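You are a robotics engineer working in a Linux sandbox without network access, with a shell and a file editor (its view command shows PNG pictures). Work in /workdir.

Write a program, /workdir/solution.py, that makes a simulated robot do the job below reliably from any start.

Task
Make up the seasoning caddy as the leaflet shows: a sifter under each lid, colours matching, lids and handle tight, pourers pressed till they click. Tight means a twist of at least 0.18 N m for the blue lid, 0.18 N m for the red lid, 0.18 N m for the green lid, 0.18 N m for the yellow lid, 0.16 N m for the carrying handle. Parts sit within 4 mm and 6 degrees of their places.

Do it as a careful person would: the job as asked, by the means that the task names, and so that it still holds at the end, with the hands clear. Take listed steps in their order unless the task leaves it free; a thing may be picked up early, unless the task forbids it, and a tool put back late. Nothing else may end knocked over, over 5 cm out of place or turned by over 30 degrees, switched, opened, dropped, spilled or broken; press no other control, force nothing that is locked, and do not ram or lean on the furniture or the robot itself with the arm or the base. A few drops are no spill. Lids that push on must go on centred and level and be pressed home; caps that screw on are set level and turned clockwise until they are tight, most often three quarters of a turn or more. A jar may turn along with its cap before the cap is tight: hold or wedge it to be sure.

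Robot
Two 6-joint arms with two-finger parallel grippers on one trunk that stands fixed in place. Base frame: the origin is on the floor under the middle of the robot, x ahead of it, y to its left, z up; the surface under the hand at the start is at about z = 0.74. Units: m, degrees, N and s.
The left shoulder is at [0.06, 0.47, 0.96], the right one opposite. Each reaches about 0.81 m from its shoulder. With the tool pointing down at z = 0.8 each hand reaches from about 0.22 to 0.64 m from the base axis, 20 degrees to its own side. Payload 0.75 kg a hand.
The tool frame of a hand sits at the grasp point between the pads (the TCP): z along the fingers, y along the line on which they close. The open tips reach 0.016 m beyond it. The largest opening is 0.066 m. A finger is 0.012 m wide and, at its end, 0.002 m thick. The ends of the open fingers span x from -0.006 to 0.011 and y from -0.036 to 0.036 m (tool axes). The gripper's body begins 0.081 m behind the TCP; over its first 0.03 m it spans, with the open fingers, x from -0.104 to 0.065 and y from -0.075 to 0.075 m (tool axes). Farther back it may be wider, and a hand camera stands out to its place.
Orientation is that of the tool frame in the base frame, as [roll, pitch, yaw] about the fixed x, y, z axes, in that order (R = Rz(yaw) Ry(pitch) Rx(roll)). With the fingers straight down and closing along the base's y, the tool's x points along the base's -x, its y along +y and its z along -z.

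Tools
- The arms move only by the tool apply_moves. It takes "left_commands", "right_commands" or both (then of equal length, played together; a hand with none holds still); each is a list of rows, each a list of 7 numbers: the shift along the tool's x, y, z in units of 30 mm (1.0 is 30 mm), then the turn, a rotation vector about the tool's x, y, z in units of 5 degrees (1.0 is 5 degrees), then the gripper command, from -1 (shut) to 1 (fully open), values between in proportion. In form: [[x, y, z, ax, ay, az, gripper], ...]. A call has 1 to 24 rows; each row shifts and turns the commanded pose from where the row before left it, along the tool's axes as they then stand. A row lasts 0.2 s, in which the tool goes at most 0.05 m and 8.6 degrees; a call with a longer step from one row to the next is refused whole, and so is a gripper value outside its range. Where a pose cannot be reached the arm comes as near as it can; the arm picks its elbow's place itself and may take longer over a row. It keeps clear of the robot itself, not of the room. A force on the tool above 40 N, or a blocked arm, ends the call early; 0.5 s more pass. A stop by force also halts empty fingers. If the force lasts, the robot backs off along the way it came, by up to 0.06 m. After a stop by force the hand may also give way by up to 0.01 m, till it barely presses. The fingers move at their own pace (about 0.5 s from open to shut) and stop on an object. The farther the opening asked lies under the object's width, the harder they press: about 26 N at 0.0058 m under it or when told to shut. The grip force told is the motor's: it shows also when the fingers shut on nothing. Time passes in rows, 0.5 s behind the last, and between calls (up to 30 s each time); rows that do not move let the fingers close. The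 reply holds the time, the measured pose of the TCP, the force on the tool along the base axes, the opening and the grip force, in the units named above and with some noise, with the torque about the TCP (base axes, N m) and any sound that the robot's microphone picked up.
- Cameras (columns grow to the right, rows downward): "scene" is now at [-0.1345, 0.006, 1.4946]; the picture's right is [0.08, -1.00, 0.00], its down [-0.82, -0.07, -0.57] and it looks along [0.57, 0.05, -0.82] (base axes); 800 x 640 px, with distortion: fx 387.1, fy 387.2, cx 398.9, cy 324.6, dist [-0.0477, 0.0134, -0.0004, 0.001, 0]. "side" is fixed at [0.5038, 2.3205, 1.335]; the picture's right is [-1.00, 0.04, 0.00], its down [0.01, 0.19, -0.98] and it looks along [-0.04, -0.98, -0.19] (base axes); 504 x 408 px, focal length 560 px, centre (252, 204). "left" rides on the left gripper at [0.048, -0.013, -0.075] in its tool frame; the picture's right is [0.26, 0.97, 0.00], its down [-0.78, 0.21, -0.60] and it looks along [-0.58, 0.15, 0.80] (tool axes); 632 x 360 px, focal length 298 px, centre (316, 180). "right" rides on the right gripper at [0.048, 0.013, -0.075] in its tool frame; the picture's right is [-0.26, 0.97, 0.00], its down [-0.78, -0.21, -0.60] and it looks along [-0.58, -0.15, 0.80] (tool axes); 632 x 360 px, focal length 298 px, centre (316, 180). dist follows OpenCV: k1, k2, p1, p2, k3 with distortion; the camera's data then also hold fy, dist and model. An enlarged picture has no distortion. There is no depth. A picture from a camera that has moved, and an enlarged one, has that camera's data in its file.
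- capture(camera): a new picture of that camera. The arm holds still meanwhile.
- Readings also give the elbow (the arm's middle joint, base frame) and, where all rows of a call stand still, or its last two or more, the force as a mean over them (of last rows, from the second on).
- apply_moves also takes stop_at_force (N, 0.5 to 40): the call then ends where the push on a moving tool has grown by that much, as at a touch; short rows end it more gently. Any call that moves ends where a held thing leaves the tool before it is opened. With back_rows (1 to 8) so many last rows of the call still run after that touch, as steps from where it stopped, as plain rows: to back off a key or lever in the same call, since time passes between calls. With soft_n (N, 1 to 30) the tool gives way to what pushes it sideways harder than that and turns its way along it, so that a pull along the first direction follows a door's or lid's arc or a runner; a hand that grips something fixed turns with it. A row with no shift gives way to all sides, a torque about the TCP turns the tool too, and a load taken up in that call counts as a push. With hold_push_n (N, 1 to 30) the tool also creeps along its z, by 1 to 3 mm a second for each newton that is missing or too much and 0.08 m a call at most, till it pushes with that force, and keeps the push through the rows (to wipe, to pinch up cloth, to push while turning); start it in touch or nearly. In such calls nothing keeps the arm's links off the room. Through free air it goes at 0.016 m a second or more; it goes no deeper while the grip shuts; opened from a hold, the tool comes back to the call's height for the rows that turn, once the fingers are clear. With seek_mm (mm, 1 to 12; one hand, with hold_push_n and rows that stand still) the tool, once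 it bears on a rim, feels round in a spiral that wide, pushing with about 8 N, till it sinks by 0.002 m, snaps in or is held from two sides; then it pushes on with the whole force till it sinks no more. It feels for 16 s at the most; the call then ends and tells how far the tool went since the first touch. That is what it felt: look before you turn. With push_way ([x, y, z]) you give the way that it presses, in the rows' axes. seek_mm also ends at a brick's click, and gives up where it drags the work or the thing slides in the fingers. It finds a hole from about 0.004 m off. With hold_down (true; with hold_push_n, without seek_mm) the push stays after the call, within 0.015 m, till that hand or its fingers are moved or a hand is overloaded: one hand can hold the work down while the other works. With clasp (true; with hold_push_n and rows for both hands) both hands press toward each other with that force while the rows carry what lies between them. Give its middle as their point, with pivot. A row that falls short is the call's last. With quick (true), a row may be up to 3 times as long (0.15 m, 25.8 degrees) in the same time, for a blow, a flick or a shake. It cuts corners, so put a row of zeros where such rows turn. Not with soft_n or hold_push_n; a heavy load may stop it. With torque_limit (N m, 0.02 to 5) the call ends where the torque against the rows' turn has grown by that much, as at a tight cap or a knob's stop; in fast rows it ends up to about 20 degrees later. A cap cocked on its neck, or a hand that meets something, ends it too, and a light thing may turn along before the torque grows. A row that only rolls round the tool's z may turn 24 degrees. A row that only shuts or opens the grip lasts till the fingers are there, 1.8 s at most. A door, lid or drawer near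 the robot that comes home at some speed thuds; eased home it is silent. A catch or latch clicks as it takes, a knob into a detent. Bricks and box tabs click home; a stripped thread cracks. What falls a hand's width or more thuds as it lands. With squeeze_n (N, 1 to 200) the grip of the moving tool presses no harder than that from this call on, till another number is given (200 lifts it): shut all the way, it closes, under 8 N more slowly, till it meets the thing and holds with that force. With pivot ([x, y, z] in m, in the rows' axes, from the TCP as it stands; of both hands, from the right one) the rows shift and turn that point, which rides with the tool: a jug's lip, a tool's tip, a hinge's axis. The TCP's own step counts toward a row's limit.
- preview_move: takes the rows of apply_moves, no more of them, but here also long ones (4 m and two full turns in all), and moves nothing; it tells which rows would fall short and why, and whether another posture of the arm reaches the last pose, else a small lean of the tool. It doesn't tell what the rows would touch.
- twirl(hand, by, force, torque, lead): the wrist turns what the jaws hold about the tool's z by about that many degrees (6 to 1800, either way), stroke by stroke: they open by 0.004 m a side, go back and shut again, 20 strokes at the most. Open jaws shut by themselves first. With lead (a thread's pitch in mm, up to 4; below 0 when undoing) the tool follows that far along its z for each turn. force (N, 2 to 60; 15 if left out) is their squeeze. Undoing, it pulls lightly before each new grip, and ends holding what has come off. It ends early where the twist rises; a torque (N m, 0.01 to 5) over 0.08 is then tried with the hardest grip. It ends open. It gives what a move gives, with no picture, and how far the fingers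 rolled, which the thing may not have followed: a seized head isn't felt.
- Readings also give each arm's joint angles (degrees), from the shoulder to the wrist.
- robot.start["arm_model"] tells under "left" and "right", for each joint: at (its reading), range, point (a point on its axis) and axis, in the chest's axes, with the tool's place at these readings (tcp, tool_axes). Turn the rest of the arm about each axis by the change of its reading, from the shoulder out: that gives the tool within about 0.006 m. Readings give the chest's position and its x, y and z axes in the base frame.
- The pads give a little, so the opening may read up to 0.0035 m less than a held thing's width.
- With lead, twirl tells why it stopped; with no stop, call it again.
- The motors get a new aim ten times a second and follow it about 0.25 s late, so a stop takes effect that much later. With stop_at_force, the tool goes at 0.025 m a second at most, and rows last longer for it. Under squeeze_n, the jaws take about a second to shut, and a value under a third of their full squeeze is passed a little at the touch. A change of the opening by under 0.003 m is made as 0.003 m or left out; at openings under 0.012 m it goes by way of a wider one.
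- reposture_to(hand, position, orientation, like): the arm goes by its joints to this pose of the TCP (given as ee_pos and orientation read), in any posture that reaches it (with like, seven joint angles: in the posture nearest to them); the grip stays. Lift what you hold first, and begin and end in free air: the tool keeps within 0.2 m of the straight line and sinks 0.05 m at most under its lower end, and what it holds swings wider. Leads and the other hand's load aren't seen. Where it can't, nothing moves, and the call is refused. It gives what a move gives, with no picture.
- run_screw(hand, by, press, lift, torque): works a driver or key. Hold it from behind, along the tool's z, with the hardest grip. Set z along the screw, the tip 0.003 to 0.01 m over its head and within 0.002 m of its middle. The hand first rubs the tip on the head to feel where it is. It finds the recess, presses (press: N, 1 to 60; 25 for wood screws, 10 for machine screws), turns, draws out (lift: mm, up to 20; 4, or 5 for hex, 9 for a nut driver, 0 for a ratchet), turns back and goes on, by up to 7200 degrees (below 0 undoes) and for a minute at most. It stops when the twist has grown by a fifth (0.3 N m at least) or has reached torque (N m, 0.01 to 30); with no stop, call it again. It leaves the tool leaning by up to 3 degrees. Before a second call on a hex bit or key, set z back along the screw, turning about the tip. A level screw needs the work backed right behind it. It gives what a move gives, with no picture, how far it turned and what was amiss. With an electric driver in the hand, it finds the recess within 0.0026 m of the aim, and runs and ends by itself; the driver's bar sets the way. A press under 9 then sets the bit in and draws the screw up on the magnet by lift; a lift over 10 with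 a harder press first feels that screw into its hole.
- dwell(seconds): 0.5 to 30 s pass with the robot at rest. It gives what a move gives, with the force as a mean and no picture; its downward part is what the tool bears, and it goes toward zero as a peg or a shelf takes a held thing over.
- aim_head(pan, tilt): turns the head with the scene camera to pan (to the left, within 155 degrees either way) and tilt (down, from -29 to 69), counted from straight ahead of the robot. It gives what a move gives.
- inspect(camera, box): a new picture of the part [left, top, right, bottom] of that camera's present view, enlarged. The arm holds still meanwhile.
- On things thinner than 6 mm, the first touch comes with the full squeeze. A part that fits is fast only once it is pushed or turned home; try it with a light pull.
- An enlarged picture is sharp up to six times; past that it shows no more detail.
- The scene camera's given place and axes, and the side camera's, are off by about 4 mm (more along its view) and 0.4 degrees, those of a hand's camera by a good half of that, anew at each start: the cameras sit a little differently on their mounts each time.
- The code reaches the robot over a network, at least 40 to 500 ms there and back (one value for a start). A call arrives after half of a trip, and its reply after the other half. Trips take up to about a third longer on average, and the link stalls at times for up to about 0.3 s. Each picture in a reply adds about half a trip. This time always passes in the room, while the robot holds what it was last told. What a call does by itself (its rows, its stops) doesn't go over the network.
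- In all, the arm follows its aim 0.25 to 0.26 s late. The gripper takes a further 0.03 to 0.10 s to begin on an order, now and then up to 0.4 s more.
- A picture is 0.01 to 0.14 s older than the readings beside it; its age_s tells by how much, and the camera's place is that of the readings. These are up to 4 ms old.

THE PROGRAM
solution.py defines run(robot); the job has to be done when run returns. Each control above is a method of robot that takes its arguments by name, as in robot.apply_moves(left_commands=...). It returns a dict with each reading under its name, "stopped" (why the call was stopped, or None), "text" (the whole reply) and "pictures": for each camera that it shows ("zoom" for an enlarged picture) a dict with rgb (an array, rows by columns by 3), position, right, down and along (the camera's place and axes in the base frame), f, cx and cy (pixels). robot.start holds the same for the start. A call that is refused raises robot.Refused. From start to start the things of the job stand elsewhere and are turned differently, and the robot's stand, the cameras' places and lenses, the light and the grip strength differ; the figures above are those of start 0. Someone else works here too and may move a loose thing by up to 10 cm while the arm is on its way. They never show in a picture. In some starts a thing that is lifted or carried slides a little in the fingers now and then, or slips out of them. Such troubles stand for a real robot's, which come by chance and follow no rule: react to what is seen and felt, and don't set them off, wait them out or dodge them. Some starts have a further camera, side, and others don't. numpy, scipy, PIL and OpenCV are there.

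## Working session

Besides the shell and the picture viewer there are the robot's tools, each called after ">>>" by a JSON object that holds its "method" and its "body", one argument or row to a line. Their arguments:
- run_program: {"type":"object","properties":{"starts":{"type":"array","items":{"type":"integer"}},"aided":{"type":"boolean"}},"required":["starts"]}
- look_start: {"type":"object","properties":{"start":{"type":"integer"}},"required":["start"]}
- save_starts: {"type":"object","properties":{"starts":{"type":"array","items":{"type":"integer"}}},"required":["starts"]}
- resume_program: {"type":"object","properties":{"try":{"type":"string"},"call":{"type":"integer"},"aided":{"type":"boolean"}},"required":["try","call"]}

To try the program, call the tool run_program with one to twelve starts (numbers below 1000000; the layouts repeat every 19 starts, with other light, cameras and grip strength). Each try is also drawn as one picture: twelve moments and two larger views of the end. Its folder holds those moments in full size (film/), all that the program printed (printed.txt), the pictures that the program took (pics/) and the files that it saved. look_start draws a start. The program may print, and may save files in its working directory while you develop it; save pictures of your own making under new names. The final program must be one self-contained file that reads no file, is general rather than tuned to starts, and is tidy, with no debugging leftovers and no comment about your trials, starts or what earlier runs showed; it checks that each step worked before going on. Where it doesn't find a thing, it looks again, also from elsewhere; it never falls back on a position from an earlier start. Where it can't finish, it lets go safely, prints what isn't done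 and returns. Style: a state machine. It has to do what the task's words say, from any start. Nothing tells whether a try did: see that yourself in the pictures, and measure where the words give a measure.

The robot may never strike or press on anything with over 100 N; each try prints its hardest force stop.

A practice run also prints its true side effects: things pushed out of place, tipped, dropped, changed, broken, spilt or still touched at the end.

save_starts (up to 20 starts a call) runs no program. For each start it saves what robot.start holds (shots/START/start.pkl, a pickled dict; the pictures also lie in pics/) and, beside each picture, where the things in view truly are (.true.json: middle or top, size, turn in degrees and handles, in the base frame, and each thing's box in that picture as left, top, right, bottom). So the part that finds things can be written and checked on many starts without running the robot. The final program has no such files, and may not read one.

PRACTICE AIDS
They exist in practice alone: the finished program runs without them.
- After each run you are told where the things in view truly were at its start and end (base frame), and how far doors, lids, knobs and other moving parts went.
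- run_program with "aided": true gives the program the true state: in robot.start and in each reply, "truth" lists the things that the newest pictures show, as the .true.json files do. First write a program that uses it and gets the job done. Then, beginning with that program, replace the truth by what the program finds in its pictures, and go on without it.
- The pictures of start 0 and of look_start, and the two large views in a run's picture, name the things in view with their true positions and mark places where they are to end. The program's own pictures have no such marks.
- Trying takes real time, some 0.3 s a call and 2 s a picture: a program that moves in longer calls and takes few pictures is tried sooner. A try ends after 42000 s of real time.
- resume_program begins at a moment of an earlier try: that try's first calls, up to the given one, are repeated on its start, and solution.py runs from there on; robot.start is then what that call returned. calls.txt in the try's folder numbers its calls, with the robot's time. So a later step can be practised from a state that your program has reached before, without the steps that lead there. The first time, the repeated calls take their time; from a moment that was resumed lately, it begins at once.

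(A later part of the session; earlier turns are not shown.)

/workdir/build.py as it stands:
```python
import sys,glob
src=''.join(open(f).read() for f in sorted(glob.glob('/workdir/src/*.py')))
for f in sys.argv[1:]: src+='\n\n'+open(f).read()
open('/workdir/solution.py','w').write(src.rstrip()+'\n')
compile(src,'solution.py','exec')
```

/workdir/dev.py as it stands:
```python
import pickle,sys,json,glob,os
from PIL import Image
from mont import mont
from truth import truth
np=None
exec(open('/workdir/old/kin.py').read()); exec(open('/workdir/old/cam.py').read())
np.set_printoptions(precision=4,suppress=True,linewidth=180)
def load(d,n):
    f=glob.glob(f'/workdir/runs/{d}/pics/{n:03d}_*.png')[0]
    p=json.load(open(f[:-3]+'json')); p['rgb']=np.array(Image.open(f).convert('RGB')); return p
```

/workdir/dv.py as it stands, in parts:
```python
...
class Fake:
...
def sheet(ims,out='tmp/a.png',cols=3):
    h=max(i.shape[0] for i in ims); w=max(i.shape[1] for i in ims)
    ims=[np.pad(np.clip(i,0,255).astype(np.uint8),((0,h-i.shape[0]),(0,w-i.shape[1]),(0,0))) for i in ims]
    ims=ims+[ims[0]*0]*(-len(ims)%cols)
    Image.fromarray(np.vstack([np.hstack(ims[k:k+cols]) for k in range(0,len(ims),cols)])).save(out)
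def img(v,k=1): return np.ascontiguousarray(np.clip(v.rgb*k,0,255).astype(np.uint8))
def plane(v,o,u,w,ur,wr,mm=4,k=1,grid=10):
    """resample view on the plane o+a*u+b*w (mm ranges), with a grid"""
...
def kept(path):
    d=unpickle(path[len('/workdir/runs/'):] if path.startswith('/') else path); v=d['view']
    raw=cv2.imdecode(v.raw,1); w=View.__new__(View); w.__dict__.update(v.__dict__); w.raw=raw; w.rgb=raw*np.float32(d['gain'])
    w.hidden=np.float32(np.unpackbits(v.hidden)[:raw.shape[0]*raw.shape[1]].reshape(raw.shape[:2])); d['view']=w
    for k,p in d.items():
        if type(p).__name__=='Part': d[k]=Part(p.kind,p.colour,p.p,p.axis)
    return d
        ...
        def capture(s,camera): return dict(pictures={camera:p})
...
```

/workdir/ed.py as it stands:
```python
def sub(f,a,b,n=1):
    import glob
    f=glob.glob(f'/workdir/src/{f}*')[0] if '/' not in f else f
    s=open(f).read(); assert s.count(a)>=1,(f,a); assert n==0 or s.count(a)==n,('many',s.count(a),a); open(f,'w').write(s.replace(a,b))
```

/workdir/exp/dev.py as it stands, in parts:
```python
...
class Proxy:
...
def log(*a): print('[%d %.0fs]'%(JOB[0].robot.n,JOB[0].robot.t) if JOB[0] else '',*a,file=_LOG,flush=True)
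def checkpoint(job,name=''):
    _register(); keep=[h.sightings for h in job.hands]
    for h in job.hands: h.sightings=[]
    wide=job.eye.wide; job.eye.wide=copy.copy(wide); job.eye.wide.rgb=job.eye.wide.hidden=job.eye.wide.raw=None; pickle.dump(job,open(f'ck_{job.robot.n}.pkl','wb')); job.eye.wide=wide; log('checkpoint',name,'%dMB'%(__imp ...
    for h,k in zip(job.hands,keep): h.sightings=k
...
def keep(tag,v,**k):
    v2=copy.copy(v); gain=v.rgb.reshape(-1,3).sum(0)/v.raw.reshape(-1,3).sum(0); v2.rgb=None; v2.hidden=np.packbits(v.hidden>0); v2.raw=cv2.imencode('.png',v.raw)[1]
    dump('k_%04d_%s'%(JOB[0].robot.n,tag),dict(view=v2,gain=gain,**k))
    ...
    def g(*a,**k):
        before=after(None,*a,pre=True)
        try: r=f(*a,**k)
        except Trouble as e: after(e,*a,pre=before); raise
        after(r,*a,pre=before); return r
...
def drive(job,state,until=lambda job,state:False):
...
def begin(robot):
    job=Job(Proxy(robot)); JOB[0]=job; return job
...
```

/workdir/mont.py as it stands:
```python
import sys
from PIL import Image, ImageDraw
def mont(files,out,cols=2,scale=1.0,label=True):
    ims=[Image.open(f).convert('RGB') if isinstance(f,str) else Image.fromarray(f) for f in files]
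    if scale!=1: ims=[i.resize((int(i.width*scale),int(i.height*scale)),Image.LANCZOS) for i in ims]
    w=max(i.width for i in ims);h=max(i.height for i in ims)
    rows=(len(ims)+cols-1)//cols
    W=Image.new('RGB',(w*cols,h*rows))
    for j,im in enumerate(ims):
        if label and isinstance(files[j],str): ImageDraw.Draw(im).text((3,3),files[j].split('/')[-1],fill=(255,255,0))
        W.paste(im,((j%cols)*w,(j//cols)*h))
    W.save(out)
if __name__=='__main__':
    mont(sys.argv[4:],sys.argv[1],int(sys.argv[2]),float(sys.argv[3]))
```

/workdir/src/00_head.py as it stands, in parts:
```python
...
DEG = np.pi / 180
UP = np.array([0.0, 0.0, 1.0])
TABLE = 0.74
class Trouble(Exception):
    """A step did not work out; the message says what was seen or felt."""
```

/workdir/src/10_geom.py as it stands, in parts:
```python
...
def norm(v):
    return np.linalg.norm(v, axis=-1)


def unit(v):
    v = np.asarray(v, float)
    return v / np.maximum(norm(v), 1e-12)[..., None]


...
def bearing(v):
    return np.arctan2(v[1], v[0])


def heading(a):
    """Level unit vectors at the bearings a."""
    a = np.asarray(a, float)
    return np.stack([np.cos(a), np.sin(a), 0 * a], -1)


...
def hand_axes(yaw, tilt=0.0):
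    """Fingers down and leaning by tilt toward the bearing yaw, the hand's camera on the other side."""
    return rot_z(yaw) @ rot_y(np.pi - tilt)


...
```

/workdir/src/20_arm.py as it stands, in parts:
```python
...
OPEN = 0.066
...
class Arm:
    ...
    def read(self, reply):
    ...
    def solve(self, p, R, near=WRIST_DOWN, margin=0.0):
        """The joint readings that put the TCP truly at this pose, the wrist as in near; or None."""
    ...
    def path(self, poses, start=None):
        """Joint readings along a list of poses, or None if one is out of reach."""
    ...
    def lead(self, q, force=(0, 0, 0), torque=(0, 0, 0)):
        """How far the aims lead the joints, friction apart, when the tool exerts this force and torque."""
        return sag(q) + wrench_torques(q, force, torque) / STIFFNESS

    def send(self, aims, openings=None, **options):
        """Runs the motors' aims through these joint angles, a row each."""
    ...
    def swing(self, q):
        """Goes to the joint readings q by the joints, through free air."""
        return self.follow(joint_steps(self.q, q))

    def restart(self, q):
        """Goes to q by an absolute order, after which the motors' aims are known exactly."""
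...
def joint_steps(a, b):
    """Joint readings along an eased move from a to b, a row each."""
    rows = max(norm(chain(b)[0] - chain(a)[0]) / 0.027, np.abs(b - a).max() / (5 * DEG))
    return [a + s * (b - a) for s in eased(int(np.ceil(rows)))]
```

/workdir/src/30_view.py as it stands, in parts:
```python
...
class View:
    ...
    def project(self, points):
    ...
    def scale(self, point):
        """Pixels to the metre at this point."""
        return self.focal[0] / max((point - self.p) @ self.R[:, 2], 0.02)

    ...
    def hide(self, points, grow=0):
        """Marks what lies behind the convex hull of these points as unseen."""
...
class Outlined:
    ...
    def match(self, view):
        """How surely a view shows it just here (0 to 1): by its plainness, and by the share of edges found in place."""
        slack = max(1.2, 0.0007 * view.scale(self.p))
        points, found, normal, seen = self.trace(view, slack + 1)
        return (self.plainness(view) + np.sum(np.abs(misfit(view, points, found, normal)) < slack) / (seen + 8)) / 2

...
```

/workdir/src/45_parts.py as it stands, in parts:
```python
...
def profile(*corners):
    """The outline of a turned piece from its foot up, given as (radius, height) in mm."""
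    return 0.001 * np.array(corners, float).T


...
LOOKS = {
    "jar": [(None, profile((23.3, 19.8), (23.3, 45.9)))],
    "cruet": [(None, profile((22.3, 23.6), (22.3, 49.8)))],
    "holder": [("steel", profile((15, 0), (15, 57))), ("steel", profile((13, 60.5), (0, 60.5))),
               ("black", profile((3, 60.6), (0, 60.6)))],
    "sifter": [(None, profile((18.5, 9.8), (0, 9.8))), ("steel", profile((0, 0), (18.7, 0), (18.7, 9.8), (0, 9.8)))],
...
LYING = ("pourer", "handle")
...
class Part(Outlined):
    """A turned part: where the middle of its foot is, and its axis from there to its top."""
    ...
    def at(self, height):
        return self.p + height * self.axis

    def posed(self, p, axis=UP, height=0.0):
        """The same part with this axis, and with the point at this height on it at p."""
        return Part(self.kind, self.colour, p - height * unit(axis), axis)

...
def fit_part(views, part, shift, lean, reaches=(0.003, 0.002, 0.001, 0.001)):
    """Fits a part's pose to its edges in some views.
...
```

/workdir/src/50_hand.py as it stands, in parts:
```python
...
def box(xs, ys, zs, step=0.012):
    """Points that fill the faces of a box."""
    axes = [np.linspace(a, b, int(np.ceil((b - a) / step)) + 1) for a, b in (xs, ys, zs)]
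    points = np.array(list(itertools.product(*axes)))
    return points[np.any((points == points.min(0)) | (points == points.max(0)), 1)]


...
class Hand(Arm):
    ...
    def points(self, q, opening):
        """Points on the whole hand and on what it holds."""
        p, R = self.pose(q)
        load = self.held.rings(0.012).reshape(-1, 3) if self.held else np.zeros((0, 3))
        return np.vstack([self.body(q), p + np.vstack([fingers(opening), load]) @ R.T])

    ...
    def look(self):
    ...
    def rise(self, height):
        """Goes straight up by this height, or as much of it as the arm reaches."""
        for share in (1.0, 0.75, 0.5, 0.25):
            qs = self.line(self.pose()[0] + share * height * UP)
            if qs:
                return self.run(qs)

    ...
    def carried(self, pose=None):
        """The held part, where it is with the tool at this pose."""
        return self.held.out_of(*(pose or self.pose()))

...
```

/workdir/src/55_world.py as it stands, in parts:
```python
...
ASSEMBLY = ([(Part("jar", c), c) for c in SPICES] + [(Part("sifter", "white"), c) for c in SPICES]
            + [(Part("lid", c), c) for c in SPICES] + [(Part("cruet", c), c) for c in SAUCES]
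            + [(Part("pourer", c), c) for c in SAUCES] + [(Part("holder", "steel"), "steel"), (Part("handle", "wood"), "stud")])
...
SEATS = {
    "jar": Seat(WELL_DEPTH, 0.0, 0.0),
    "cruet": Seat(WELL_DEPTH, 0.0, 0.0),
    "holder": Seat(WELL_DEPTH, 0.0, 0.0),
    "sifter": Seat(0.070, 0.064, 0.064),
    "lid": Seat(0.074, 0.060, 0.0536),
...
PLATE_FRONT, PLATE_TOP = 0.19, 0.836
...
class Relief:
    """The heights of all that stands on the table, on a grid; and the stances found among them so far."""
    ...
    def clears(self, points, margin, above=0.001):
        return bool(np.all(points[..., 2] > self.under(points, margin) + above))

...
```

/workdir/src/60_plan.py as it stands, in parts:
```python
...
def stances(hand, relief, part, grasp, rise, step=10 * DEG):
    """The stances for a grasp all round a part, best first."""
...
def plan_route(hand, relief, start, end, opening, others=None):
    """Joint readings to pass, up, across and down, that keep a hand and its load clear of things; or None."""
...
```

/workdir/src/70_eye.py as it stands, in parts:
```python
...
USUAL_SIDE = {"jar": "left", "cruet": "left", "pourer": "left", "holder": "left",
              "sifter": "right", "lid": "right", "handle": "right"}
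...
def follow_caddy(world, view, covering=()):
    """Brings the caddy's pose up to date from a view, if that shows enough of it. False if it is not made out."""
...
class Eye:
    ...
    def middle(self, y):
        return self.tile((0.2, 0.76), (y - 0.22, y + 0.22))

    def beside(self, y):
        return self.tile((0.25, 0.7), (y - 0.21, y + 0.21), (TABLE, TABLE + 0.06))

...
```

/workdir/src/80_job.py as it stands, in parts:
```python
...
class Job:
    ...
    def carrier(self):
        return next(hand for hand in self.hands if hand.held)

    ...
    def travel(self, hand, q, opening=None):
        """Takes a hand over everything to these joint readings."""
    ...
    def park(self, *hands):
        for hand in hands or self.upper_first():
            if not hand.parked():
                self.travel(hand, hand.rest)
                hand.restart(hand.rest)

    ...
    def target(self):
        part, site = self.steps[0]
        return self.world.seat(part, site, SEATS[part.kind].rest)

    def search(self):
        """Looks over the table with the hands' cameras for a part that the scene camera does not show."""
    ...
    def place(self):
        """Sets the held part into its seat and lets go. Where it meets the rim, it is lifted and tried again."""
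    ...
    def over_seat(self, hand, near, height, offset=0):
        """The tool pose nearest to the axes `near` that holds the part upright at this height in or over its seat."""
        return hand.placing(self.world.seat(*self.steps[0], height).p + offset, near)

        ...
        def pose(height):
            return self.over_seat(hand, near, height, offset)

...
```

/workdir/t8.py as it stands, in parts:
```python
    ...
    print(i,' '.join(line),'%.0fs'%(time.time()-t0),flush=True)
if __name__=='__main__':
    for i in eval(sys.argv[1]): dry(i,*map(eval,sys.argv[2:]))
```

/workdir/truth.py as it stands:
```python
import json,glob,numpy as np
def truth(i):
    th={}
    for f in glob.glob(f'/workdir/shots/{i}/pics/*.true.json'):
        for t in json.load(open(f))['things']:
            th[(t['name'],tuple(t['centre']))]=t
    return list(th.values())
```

View /workdir/tmp/a.png

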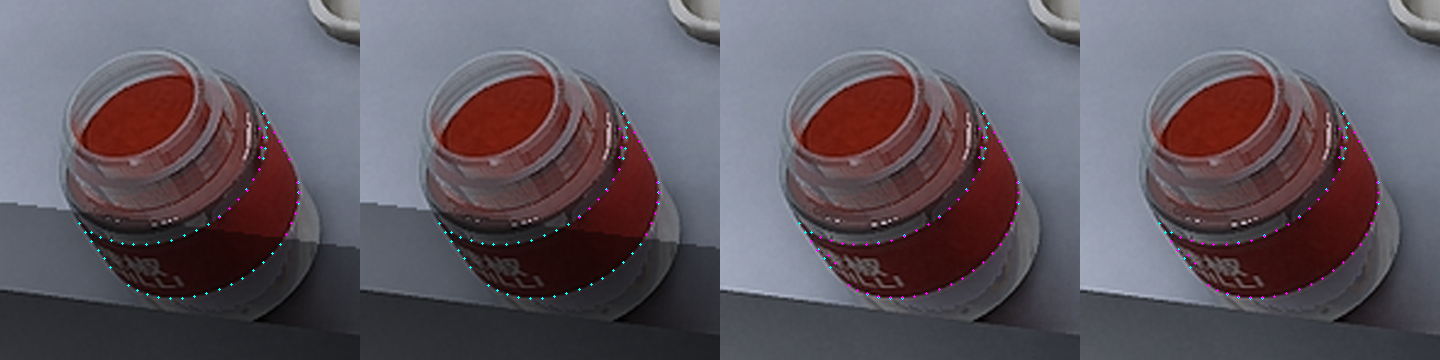

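```bash
cd /workdir && cat src/10_geom.py | sed -n 1,200p | grep -A6 "def hand_axes\|def between\|def alike" ; cat > tmp/e.py <<'EOF'
from ed import sub
sub('80','''        for hand in self.hands:
            hand.restart(hand.rest)
        world = self.eye''','''        for hand in self.hands:
            hand.swing(hand.rest)
            hand.restart(hand.rest)
        world = self.eye''')
sub('70','''    view.hide(np.vstack([world.edge.place(box((0, 0), (-1, 1), (0, 0), 0.1)),
                         box((0, PLATE_FRONT), (-1, 1), (TABLE, PLATE_TOP), 0.1)]), 2)
''','')
sub('70','''        if not follow_caddy(world, areas["middle"][0]):
            raise Trouble("the caddy is not made out")
''','''        if not follow_caddy(world, areas["middle"][0]):
            raise Trouble("the caddy is not made out")
        for view, _ in areas.values():
            view.hide(world.edge.place(box((-0.2, 0), (-1, 1), (0, 0), 0.1)), 2)
''')
EOF
PYTHONPATH=. python3 tmp/e.py
cat > exp/vandal.py <<'EOF'
VERBOSE=False
class Dropped(Exception): pass
RNG=np.random.default_rng(int(os.getcwd().split('start')[-1]) if 'runs' in os.getcwd() else 0)
def drop_on_the_way(job,share):
    hand=job.carrier(); entry=SEATS[hand.held.kind].entry
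    options=stances(hand,Relief(job.world),job.target(),hand.grasp,0.03)
    stance=min(options,key=lambda s:s.cost+0.2*norm(s.q-hand.q))
    q=hand.solve(*job.over_seat(hand,stance.R,entry+0.016),stance.q)
    route=plan_route(hand,Relief(job.world),hand.q,q,hand.width)
    qs=[q for a,b in itertools.pairwise(route) for q in joint_steps(a,b)]
    k=int(share*len(qs)); qs=qs[:k+3]
    log('DROP',hand.held,'row',k,'of',len(qs),'foot',hand.carried(hand.pose(qs[min(k+1,len(qs)-1)])).p*1e3)
    hand.send([q+hand.lead(q) for q in qs],[0 if j<k else hand.width+.008 for j in range(len(qs))])
    hand.held=None; hand.rise(.08); job.park()
def run(robot):
    job=begin(robot); drive(job,job.set_up,lambda j,s:s==j.fetch)
    while job.steps:
        part,site=job.steps[0]
        state=drive(job,job.fetch,lambda j,s:s in(j.place,j.search))
        if state==job.place:
            before=[np.array(t['centre']) for t in job.robot.capture(camera='scene')['truth'] if part.kind in t['name']]
            src=job.source
            try: drop_on_the_way(job,RNG.uniform(0,.95))
            except Exception as e: log('ERR',e); drive(job,job.recover,lambda j,s:s==j.survey)
            job.robot.dwell(seconds=2)
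            w=job.world; y=np.mean([t.p[1] for t in w.trays.values()])
            tiles=[(job.eye.beside(w.trays[USUAL_SIDE[part.kind]].p[1]),job.robot.last['truth']),(job.eye.middle(y),job.robot.last['truth'])]
            T=[t for t in job.robot.capture(camera='scene')['truth'] if part.kind in t['name'] and all(norm(t['centre']-b)>.002 for b in before)]
            for t in T: log('LANDED',{k:v for k,v in t.items() if k!='box'})
            for k,(v,_) in enumerate(tiles): keep('tile%d'%k,v,part=part,truth=T,world=w)
            if T:
                c=np.array(T[0]['centre']); ghost=Part('jar' if part.kind in('jar','cruet','holder') else 'lid','ghost',c-[0,0,.02]); ghost=Part(ghost.kind,'steel',ghost.p); GHOSTS.append(ghost)
                hand=job.hands[int(c[1]<0)]; n=0
                for way,tilt in ((0,20),(70,0),(-70,0),(0,40),(0,0),(120,0),(-120,0)):
                    R=hand_axes(bearing(c-hand.shoulder)+way*DEG,tilt*DEG); q=hand.solve(c-R@[-.015,0,.085],R,margin=3*DEG)
                    if q is not None and n<2 and Relief(w).clears(hand.points(q,OPEN),.008,.008):
                        try: job.travel(hand,q,OPEN)
                        except Trouble: continue
                        keep('near',hand.look(),part=part,truth=T,world=w); n+=1
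                job.park()
        job.steps.pop(0); ASSEMBLY.pop(0)
        if job.steps: drive(job,job.survey,lambda j,s:s!=j.survey)
GHOSTS=[]
_rel0=Relief.__init__
def _rel(self,world,without=(),caddy=True):
    w=copy.copy(world); w.loose=world.loose+GHOSTS; _rel0(self,w,without,caddy)
Relief.__init__=_rel
EOF
sed -i 's/wide=job.eye.wide; job.eye.wide=copy.copy(wide); job.eye.wide.rgb=job.eye.wide.hidden=job.eye.wide.raw=None;/wide=job.eye.wide; job.eye.wide=copy.copy(wide or job); job.eye.wide.rgb=job.eye.wide.hidden=job.eye.wide.raw=None;/' exp/dev.py
python3 build.py exp/dev.py exp/vandal.py
```

```text
def between(a, b):
    """The smallest rotation that turns direction a into direction b."""
    axis = np.cross(a, b)
    return rot(unit(axis) * np.arctan2(norm(axis), np.dot(a, b)))


def angle_between(a, b):
--
def alike(a, b):
    """Whether two sets of axes are less than 30 degrees apart."""
    return np.trace(a @ b.T) > 1 + 2 * np.cos(30 * DEG)


def hand_axes(yaw, tilt=0.0):
    """Fingers down and leaning by tilt toward the bearing yaw, the hand's camera on the other side."""
    return rot_z(yaw) @ rot_y(np.pi - tilt)


def gauss_newton(residual, x, steps=3, scale=None):
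    """Least squares; with scale, its first residuals are weighted down beyond that size.
```

>>> {"method": "run_program", "body": {
  "starts": [55,2,3,5],
  "aided": true
}}

```text
start 55: the program ran to its end; ended at 1111 s after 577 calls; force stops 0; side effects: none; picture: runs/050_start55/film.png
truly, at the start (base frame, m): bamboo caddy middle [0.457, -0.03, 0.761], turned -89.0 degrees; salt jar middle [0.483, 0.201, 0.779], turned -85.0 degrees; sifter middle [0.398, -0.251, 0.749], turned -90.0 degrees; chilli jar middle [0.394, 0.374, 0.779], turned 176.0 degrees; sifter middle [0.417, -0.311, 0.749], turned -75.0 degrees; pepper jar middle [0.385, 0.277, 0.779], turned -85.0 degrees; sifter middle [0.398, -0.383, 0.749], turned -90.0 degrees; cumin jar middle [0.467, 0.37, 0.779], turned -85.0 degrees; sifter middle [0.398, -0.449, 0.749], turned -90.0 degrees; soy cruet middle [0.543, 0.295, 0.796], turned -99.0 degrees; vinegar cruet middle [0.556, 0.379, 0.796], turned -85.0 degrees; toothpick holder middle [0.572, 0.209, 0.774], turned -85.0 degrees; blue lid middle [0.499, -0.251, 0.755], turned 121.0 degrees; red lid middle [0.601, -0.412, 0.755], turned -141.0 degrees; green lid middle [0.523, -0.447, 0.755], turned 2.0 degrees; yellow lid middle [0.488, -0.35, 0.755], turned -90.0 degrees
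truly, at the end (base frame, m): bamboo caddy middle [0.392, 0.044, 0.761], turned -5.0 degrees; salt jar middle [0.287, 0.092, 0.786], turned -147.0 degrees; sifter middle [0.443, -0.059, 0.745], turned -85.0 degrees; chilli jar middle [0.37, 0.041, 0.801], turned 112.0 degrees; sifter middle [0.41, -0.186, 0.745], turned -64.0 degrees; pepper jar middle [0.375, 0.279, 0.779], turned -86.0 degrees; sifter middle [0.299, -0.185, 0.745], turned -50.0 degrees; cumin jar middle [0.47, 0.37, 0.779], turned -85.0 degrees; sifter middle [0.51, -0.032, 0.771], turned 21.0 degrees; soy cruet middle [0.459, 0.614, 0.792], turned -59.0 degrees; vinegar cruet middle [0.555, 0.341, 0.796], turned -94.0 degrees; toothpick holder middle [0.527, 0.134, 0.767], turned -162.0 degrees; blue lid middle [0.499, -0.251, 0.755], turned 121.0 degrees; red lid middle [0.546, -0.243, 0.768], turned -162.0 degrees; green lid middle [0.543, -0.364, 0.755], turned 10.0 degrees; yellow lid middle [0.542, -0.204, 0.758], turned -158.0 degrees

start 2: the program ran to its end; ended at 929 s after 510 calls; force stops 0; side effects: none; picture: runs/050_start2/film.png
truly, at the start (base frame, m): bamboo caddy middle [0.433, 0.011, 0.761], turned -126.0 degrees; salt jar middle [0.493, 0.253, 0.779], turned 91.0 degrees; sifter middle [0.399, -0.226, 0.749], turned -88.0 degrees; chilli jar middle [0.388, 0.426, 0.779], turned 3.0 degrees; sifter middle [0.423, -0.285, 0.749], turned 62.0 degrees; pepper jar middle [0.379, 0.357, 0.779], turned -59.0 degrees; sifter middle [0.416, -0.348, 0.749], turned -107.0 degrees; cumin jar middle [0.493, 0.371, 0.779], turned -79.0 degrees; sifter middle [0.405, -0.424, 0.749], turned -88.0 degrees; soy cruet middle [0.576, 0.325, 0.796], turned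 -91.0 degrees; vinegar cruet middle [0.577, 0.41, 0.796], turned -91.0 degrees; toothpick holder middle [0.597, 0.269, 0.774], turned 163.0 degrees; blue lid middle [0.49, -0.237, 0.755], turned -88.0 degrees; red lid middle [0.6, -0.304, 0.755], turned 50.0 degrees; green lid middle [0.495, -0.407, 0.755], turned -88.0 degrees; yellow lid middle [0.522, -0.339, 0.755], turned 15.0 degrees
truly, at the end (base frame, m): 
black pourer: no hand can bring it
black pourer: no hand can bring it
black pourer: no hand can bring it
black pourer: no hand can bring it
black pourer: no hand can bring it
black pourer: no hand can bring it
Not done: black pourer, orange pourer, holder, handle

start 3: the program ran to its end; ended at 1239 s after 551 calls; force stops 0; side effects: none; picture: runs/050_start3/film.png
truly, at the start (base frame, m): bamboo caddy middle [0.44, 0.164, 0.761], turned 173.0 degrees; salt jar middle [0.325, 0.402, 0.775], turned 58.0 degrees; sifter middle [0.436, -0.046, 0.749], turned 28.0 degrees; chilli jar middle [0.411, 0.59, 0.779], turned 147.0 degrees; sifter middle [0.398, -0.117, 0.749], turned -90.0 degrees; pepper jar middle [0.393, 0.479, 0.779], turned -57.0 degrees; sifter middle [0.325, -0.148, 0.745], turned -94.0 degrees; cumin jar middle [0.488, 0.575, 0.779], turned -90.0 degrees; sifter middle [0.418, -0.204, 0.749], turned 171.0 degrees; soy cruet middle [0.666, 0.596, 0.792], turned 162.0 degrees; vinegar cruet middle [0.578, 0.575, 0.796], turned -90.0 degrees; toothpick holder middle [0.602, 0.38, 0.774], turned -118.0 degrees; blue lid middle [0.518, -0.069, 0.755], turned -36.0 degrees; red lid middle [0.598, -0.181, 0.755], turned -126.0 degrees; green lid middle [0.488, -0.235, 0.755], turned -90.0 degrees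; yellow lid middle [0.488, -0.15, 0.755], turned -90.0 degrees
truly, at the end (base frame, m): bamboo caddy middle [0.391, 0.099, 0.761], turned -6.0 degrees; salt jar middle [0.272, 0.39, 0.763], turned 94.0 degrees; sifter middle [0.424, 0.002, 0.745], turned 21.0 degrees; chilli jar middle [0.43, 0.543, 0.779], turned 148.0 degrees; sifter middle [0.398, -0.118, 0.749], turned -90.0 degrees; pepper jar middle [0.442, 0.134, 0.801], turned -142.0 degrees; sifter middle [0.324, 0.002, 0.745], turned -69.0 degrees; cumin jar middle [0.574, 0.264, 0.775], turned -144.0 degrees; sifter middle [0.435, -0.104, 0.749], turned -124.0 degrees; soy cruet middle [0.685, 0.328, 0.761], turned -12.0 degrees; vinegar cruet middle [0.642, 0.34, 0.761], turned 164.0 degrees; toothpick holder middle [0.551, 0.521, 0.759], turned 86.0 degrees; blue lid middle [0.378, 0.037, 0.777], turned -18.0 degrees; red lid middle [0.599, -0.184, 0.755], turned -126.0 degrees; green lid middle [0.517, -0.231, 0.755], turned 119.0 degrees; yellow lid middle [0.51, -0.086, 0.755], turned -91.0 degrees

start 5: the program ran to its end; ended at 1389 s after 567 calls; force stops 0; side effects: none; picture: runs/050_start5/film.png
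truly, at the start (base frame, m): bamboo caddy middle [0.468, 0.01, 0.761], turned -83.0 degrees; salt jar middle [0.405, 0.255, 0.779], turned 111.0 degrees; sifter middle [0.335, -0.212, 0.749], turned -88.0 degrees; chilli jar middle [0.39, 0.347, 0.779], turned -64.0 degrees; sifter middle [0.499, -0.295, 0.749], turned 127.0 degrees; pepper jar middle [0.271, 0.346, 0.775], turned -176.0 degrees; sifter middle [0.314, -0.34, 0.749], turned -178.0 degrees; cumin jar middle [0.333, 0.441, 0.779], turned -159.0 degrees; sifter middle [0.356, -0.411, 0.749], turned 169.0 degrees; soy cruet middle [0.521, 0.404, 0.796], turned 108.0 degrees; vinegar cruet middle [0.616, 0.459, 0.792], turned 40.0 degrees; toothpick holder middle [0.539, 0.284, 0.774], turned -110.0 degrees; blue lid middle [0.399, -0.237, 0.755], turned -29.0 degrees; red lid middle [0.517, -0.39, 0.755], turned -88.0 degrees; green lid middle [0.423, -0.398, 0.755], turned 129.0 degrees; yellow lid middle [0.429, -0.308, 0.755], turned -88.0 degrees
truly, at the end (base frame, m): bamboo caddy middle [0.392, 0.066, 0.761], turned -9.0 degrees; salt jar middle [0.308, 0.082, 0.801], turned 68.0 degrees; sifter middle [0.551, -0.065, 0.745], turned 52.0 degrees; chilli jar middle [0.366, 0.058, 0.801], turned 173.0 degrees; sifter middle [0.498, -0.296, 0.749], turned 127.0 degrees; pepper jar middle [0.407, 0.275, 0.767], turned 161.0 degrees; sifter middle [0.317, -0.339, 0.749], turned -180.0 degrees; cumin jar middle [0.366, 0.399, 0.779], turned -168.0 degrees; sifter middle [0.472, -0.243, 0.749], turned -173.0 degrees; soy cruet middle [0.47, 0.654, 0.792], turned 148.0 degrees; vinegar cruet middle [0.524, 0.318, 0.767], turned -107.0 degrees; toothpick holder middle [0.431, 0.174, 0.77], turned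 101.0 degrees; blue lid middle [0.399, -0.237, 0.755], turned -29.0 degrees; red lid middle [0.517, -0.39, 0.755], turned -88.0 degrees; green lid middle [0.424, 0.03, 0.772], turned 177.0 degrees; yellow lid middle [0.508, -0.074, 0.764], turned -175.0 degrees
red lid: no hand can bring it
red lid: no hand can bring it
red lid: no hand can bring it
red lid: no hand can bring it
red lid: no hand can bring it
red lid: no hand can bring it
Not done: red lid, green lid, yellow lid, black cruet, orange cruet, black pourer, orange pourer, holder, handle
```

```bash
cd /workdir && grep -m1 LANDED runs/050_start55/dev.log | cut -c1-400; for d in runs/050_*; do echo $d; python3 - $d <<'EOF'
import sys,re
L=open(sys.argv[1]+'/dev.log').read().split('\n'); out=[]
for l in L:
    if 'DROP' in l: m=re.search(r'\[(\d+) .*DROP (.*) row (\d+) of \d+ foot \[(.*)\]',l); f=[float(x) for x in m[4].split()]; out.append([m[1],m[2],'z%.0f'%f[2]])
    if 'LANDED' in l:
        c=re.search(r"'centre': \[(.*?)\]",l)[1]; t=re.search(r"'tilt': ([-\d.]+)",l)[1]; out[-1].append('>%.0f/%.0f'%(float(c.split(',')[2])*1e3,float(t)))
print('; '.join(' '.join(o) for o in out))
EOF
done
```

```text
[88 194s] LANDED {'name': 'salt jar', 'centre': [0.287, 0.092, 0.786], 'size': [0.046, 0.046, 0.07], 'yaw': -147.0, 'tilt': 95, 'foot_top_z': [0.751, 0.821]}
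runs/050_start2
92 blue jar z806 >767/90; 117 red jar z833 >779/0; 142 green jar z831 >783/120; 169 yellow jar z856 >779/0; 194 sifter z861 >745/0; 221 sifter z832 >745/0; 250 sifter z792 >753/12; 278 sifter z788 >749/0; 304 blue lid z856 >755/0; 332 red lid z833; 351 green lid z825; 370 yellow lid z787; 388 black cruet z830; 406 orange cruet z829; 460 orange pourer z850; 480 holder z781; 500 handle z798
runs/050_start3
86 blue jar z782 >763/90; 113 red jar z831 >779/0; 138 green jar z807 >801/0; 165 yellow jar z833 >775/0; 194 sifter z787 >749/0; 228 sifter z816 >745/0; 260 sifter z798 >749/0; 289 sifter z796 >745/0; 323 blue lid z836 >777/0; 355 red lid z786 >755/0; 385 green lid z810 >755/180; 413 yellow lid z815 >755/0; 442 black cruet z884 >761/91; 468 orange cruet z853 >761/91 >761/91; 496 black pourer z850; 518 orange pourer z870; 543 handle z927
runs/050_start5
77 blue jar z806 >801/0; 105 red jar z857 >801/0; 133 green jar z917 >767/90; 159 yellow jar z847 >779/0; 183 sifter z868 >749/0 >745/0 >749/0; 244 sifter z813 >749/0; 272 sifter z784 >749/0; 298 blue lid z832 >755/0; 348 green lid z842 >772/158; 376 yellow lid z830 >764/90 >792/0; 435 orange cruet z794 >767/97; 460 black pourer z869; 480 orange pourer z862 >770/0; 558 handle z970
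runs/050_start55
79 blue jar z805 >786/95; 108 red jar z831 >801/0; 136 green jar z862 >779/0; 160 yellow jar z862 >779/0; 185 sifter z815 >745/0 >745/0; 248 sifter z832 >745/0; 279 sifter z837 >771/0; 307 blue lid z785 >755/0; 336 red lid z880 >770/74; 364 green lid z802 >755/0; 394 yellow lid z820 >768/90 >758/17 >792/0; 452 orange cruet z829 >796/0; 480 black pourer z890; 501 orange pourer z872; 522 holder z800 >767/60; 568 handle z925
```

```bash
cd /workdir && cat > t63.py <<'EOF'
from dv import *
import re
def cases(pat='050_*'):
    for f in sorted(glob.glob(f'runs/{pat}/k_*_tile0.pkl')):
        n=int(f.split('k_')[-1][:4]); d=os.path.dirname(f)
        t0=kept('/workdir/'+f); t1=kept('/workdir/'+f.replace('tile0','tile1'))
        near=[kept('/workdir/'+g) for g in sorted(glob.glob(d+'/k_*_near.pkl')) if n<int(g.split('k_')[-1][:4])<n+12]
        yield d.split('start')[-1]+':%d'%n,t0,t1,near
def crop(v,c,size=160,span=.065):
    u=v.project(c); half=v.scale(c)*span; k=size/(2*half)
    return cv2.warpAffine(img(v),np.array([[k,0,size/2-k*u[0]],[0,k,size/2-k*u[1]]]),(size,size),flags=cv2.INTER_AREA)
if __name__=='__main__':
    ims=[]
    for name,t0,t1,near in cases():
        for t in t0['truth'][:1]:
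            c=np.array(t['centre'])
            if t['tilt']>5 or (c[2]>.8 and name in('5:82','3:143')):
                v=max((t0['view'],t1['view']),key=lambda v:-np.abs(v.project(c)-v.size/2).max())
                row=[crop(v,c)]+[crop(k['view'],c) for k in near]; row+=[row[0]*0]*(3-len(row))
                im=np.ascontiguousarray(np.hstack(row[:3])); cv2.putText(im,name+' %d'%t['tilt'],(3,12),0,.45,(255,255,0),1); ims.append(im)
    sheet(ims,cols=3)
EOF
python3 t63.py
```

```text
(no output)
```

View /workdir/tmp/a.png

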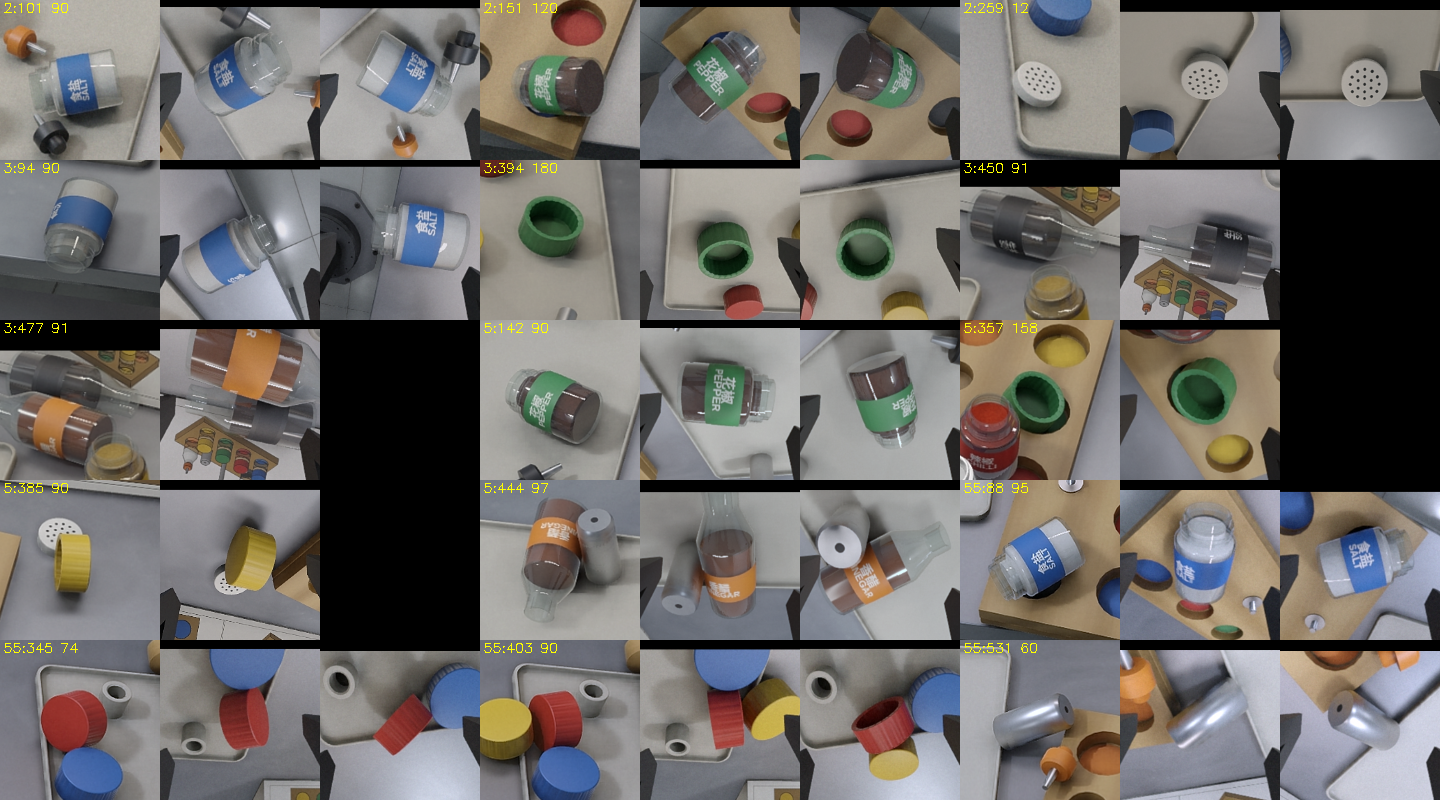

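```bash
cd /workdir && cat > tmp/e.py <<'EOF'
from ed import sub
sub('45','''# The kinds that may rest on their sides.
''','''# Further pieces by which a fallen part's foot is told from its top.
ENDS = {
    "jar": [("steel", profile((0, 0), (23, 0), (23, 52), (18.5, 56), (18.5, 70), (0, 70)))],
    "cruet": [("steel", profile((0, 0), (22, 0), (22, 72), (12, 90), (12, 104), (0, 104)))],
    "lid": [("steel", profile((0, 0), (19.5, 0)))],
}
# The kinds that may rest on their sides.
''')
sub('45','''    """A turned part: where the middle of its foot is, and its axis from there to its top."""

''','''    """A turned part: where the middle of its foot is, and its axis from there to its top."""
    fallen = False

''')
sub('45','''        return Part(self.kind, self.colour, p - height * unit(axis), axis)''','''        return type(self)(self.kind, self.colour, p - height * unit(axis), axis)''')
sub('45','''        for colour, shape in LOOKS[self.kind]:
''','''        for colour, shape in LOOKS[self.kind] + (ENDS.get(self.kind, []) if self.fallen else []):
''')
sub('45','''            if self.kind in LYING:
                to_eye''','''            if self.kind in LYING or self.fallen and len(r) > 5:
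                to_eye''')
sub('45','''def width_at(part, height):''','''class Fallen(Part):
    """A part that has been dropped or knocked over, and may lie any way."""
    fallen = True


def width_at(part, height):''')
EOF
PYTHONPATH=. python3 tmp/e.py
cat > t64.py <<'EOF'
from t63 import *
ims=[]
for name,t0,t1,near in cases():
    if name not in('3:94','5:142','5:444','3:394','55:531','2:101'): continue
    t=t0['truth'][0]; p=t0['part']; vs=[k['view'] for k in near]; c=np.array(t['centre']); best=[]
    for yaw in np.arange(0,360,15)*DEG:
        ax=np.cos(t['tilt']*DEG)*UP+np.sin(t['tilt']*DEG)*heading(yaw)
        q=p.posed(c,ax,p.height/2); q,s=search(vs[0],[q],.018,.002); best.append((s,q))
    best.sort(key=lambda b:-b[0]); fits=[]
    for s,q in best[:4]:
        f=fit_part(vs,q,.005*np.eye(3),5*DEG*np.eye(3),(.004,.003,.002,.001,.001))[0]; fits.append((sum(f.match(v) for v in vs)/len(vs),f))
    m,f=max(fits,key=lambda a:a[0]); print(name,m,f.middle-c,f.axis)
    for v in vs[:2]:
        u=unit(np.cross(f.axis,v.p-f.middle))
        if p.kind=='lid': im=plane(v,f.p,u,np.cross(u,f.axis),(-30,30),(-55,60),4,1.3)
        else: im=plane(v,f.at(float(np.mean(LOOKS[p.kind][0][1][1]))) -f.axis*float(np.mean(LOOKS[p.kind][0][1][1])),u,f.axis,(-30,30),(-8,107),4,1.3)
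        ims.append(im)
sheet(ims,cols=6)
EOF
python3 t64.py
```

```text
2:101 0.897367434013132 [-0.  0. -0.] [-0.37  0.93  0.01]
3:94 0.8890102728278998 [ 0.01  0.01 -0.  ] [-1.   -0.08  0.01]
3:394 0.9150849469216307 [ 0.01  0.01 -0.  ] [-0.01  0.   -1.  ]
5:142 0.8357392409591695 [-0.  0. -0.] [-0.32 -0.95  0.  ]
5:444 0.7288818948789111 [-0.    0.01 -0.  ] [-0.99 -0.05 -0.13]
55:531 0.49735224271481765 [-0.01  0.01 -0.  ] [-0.22 -0.81  0.54]
```

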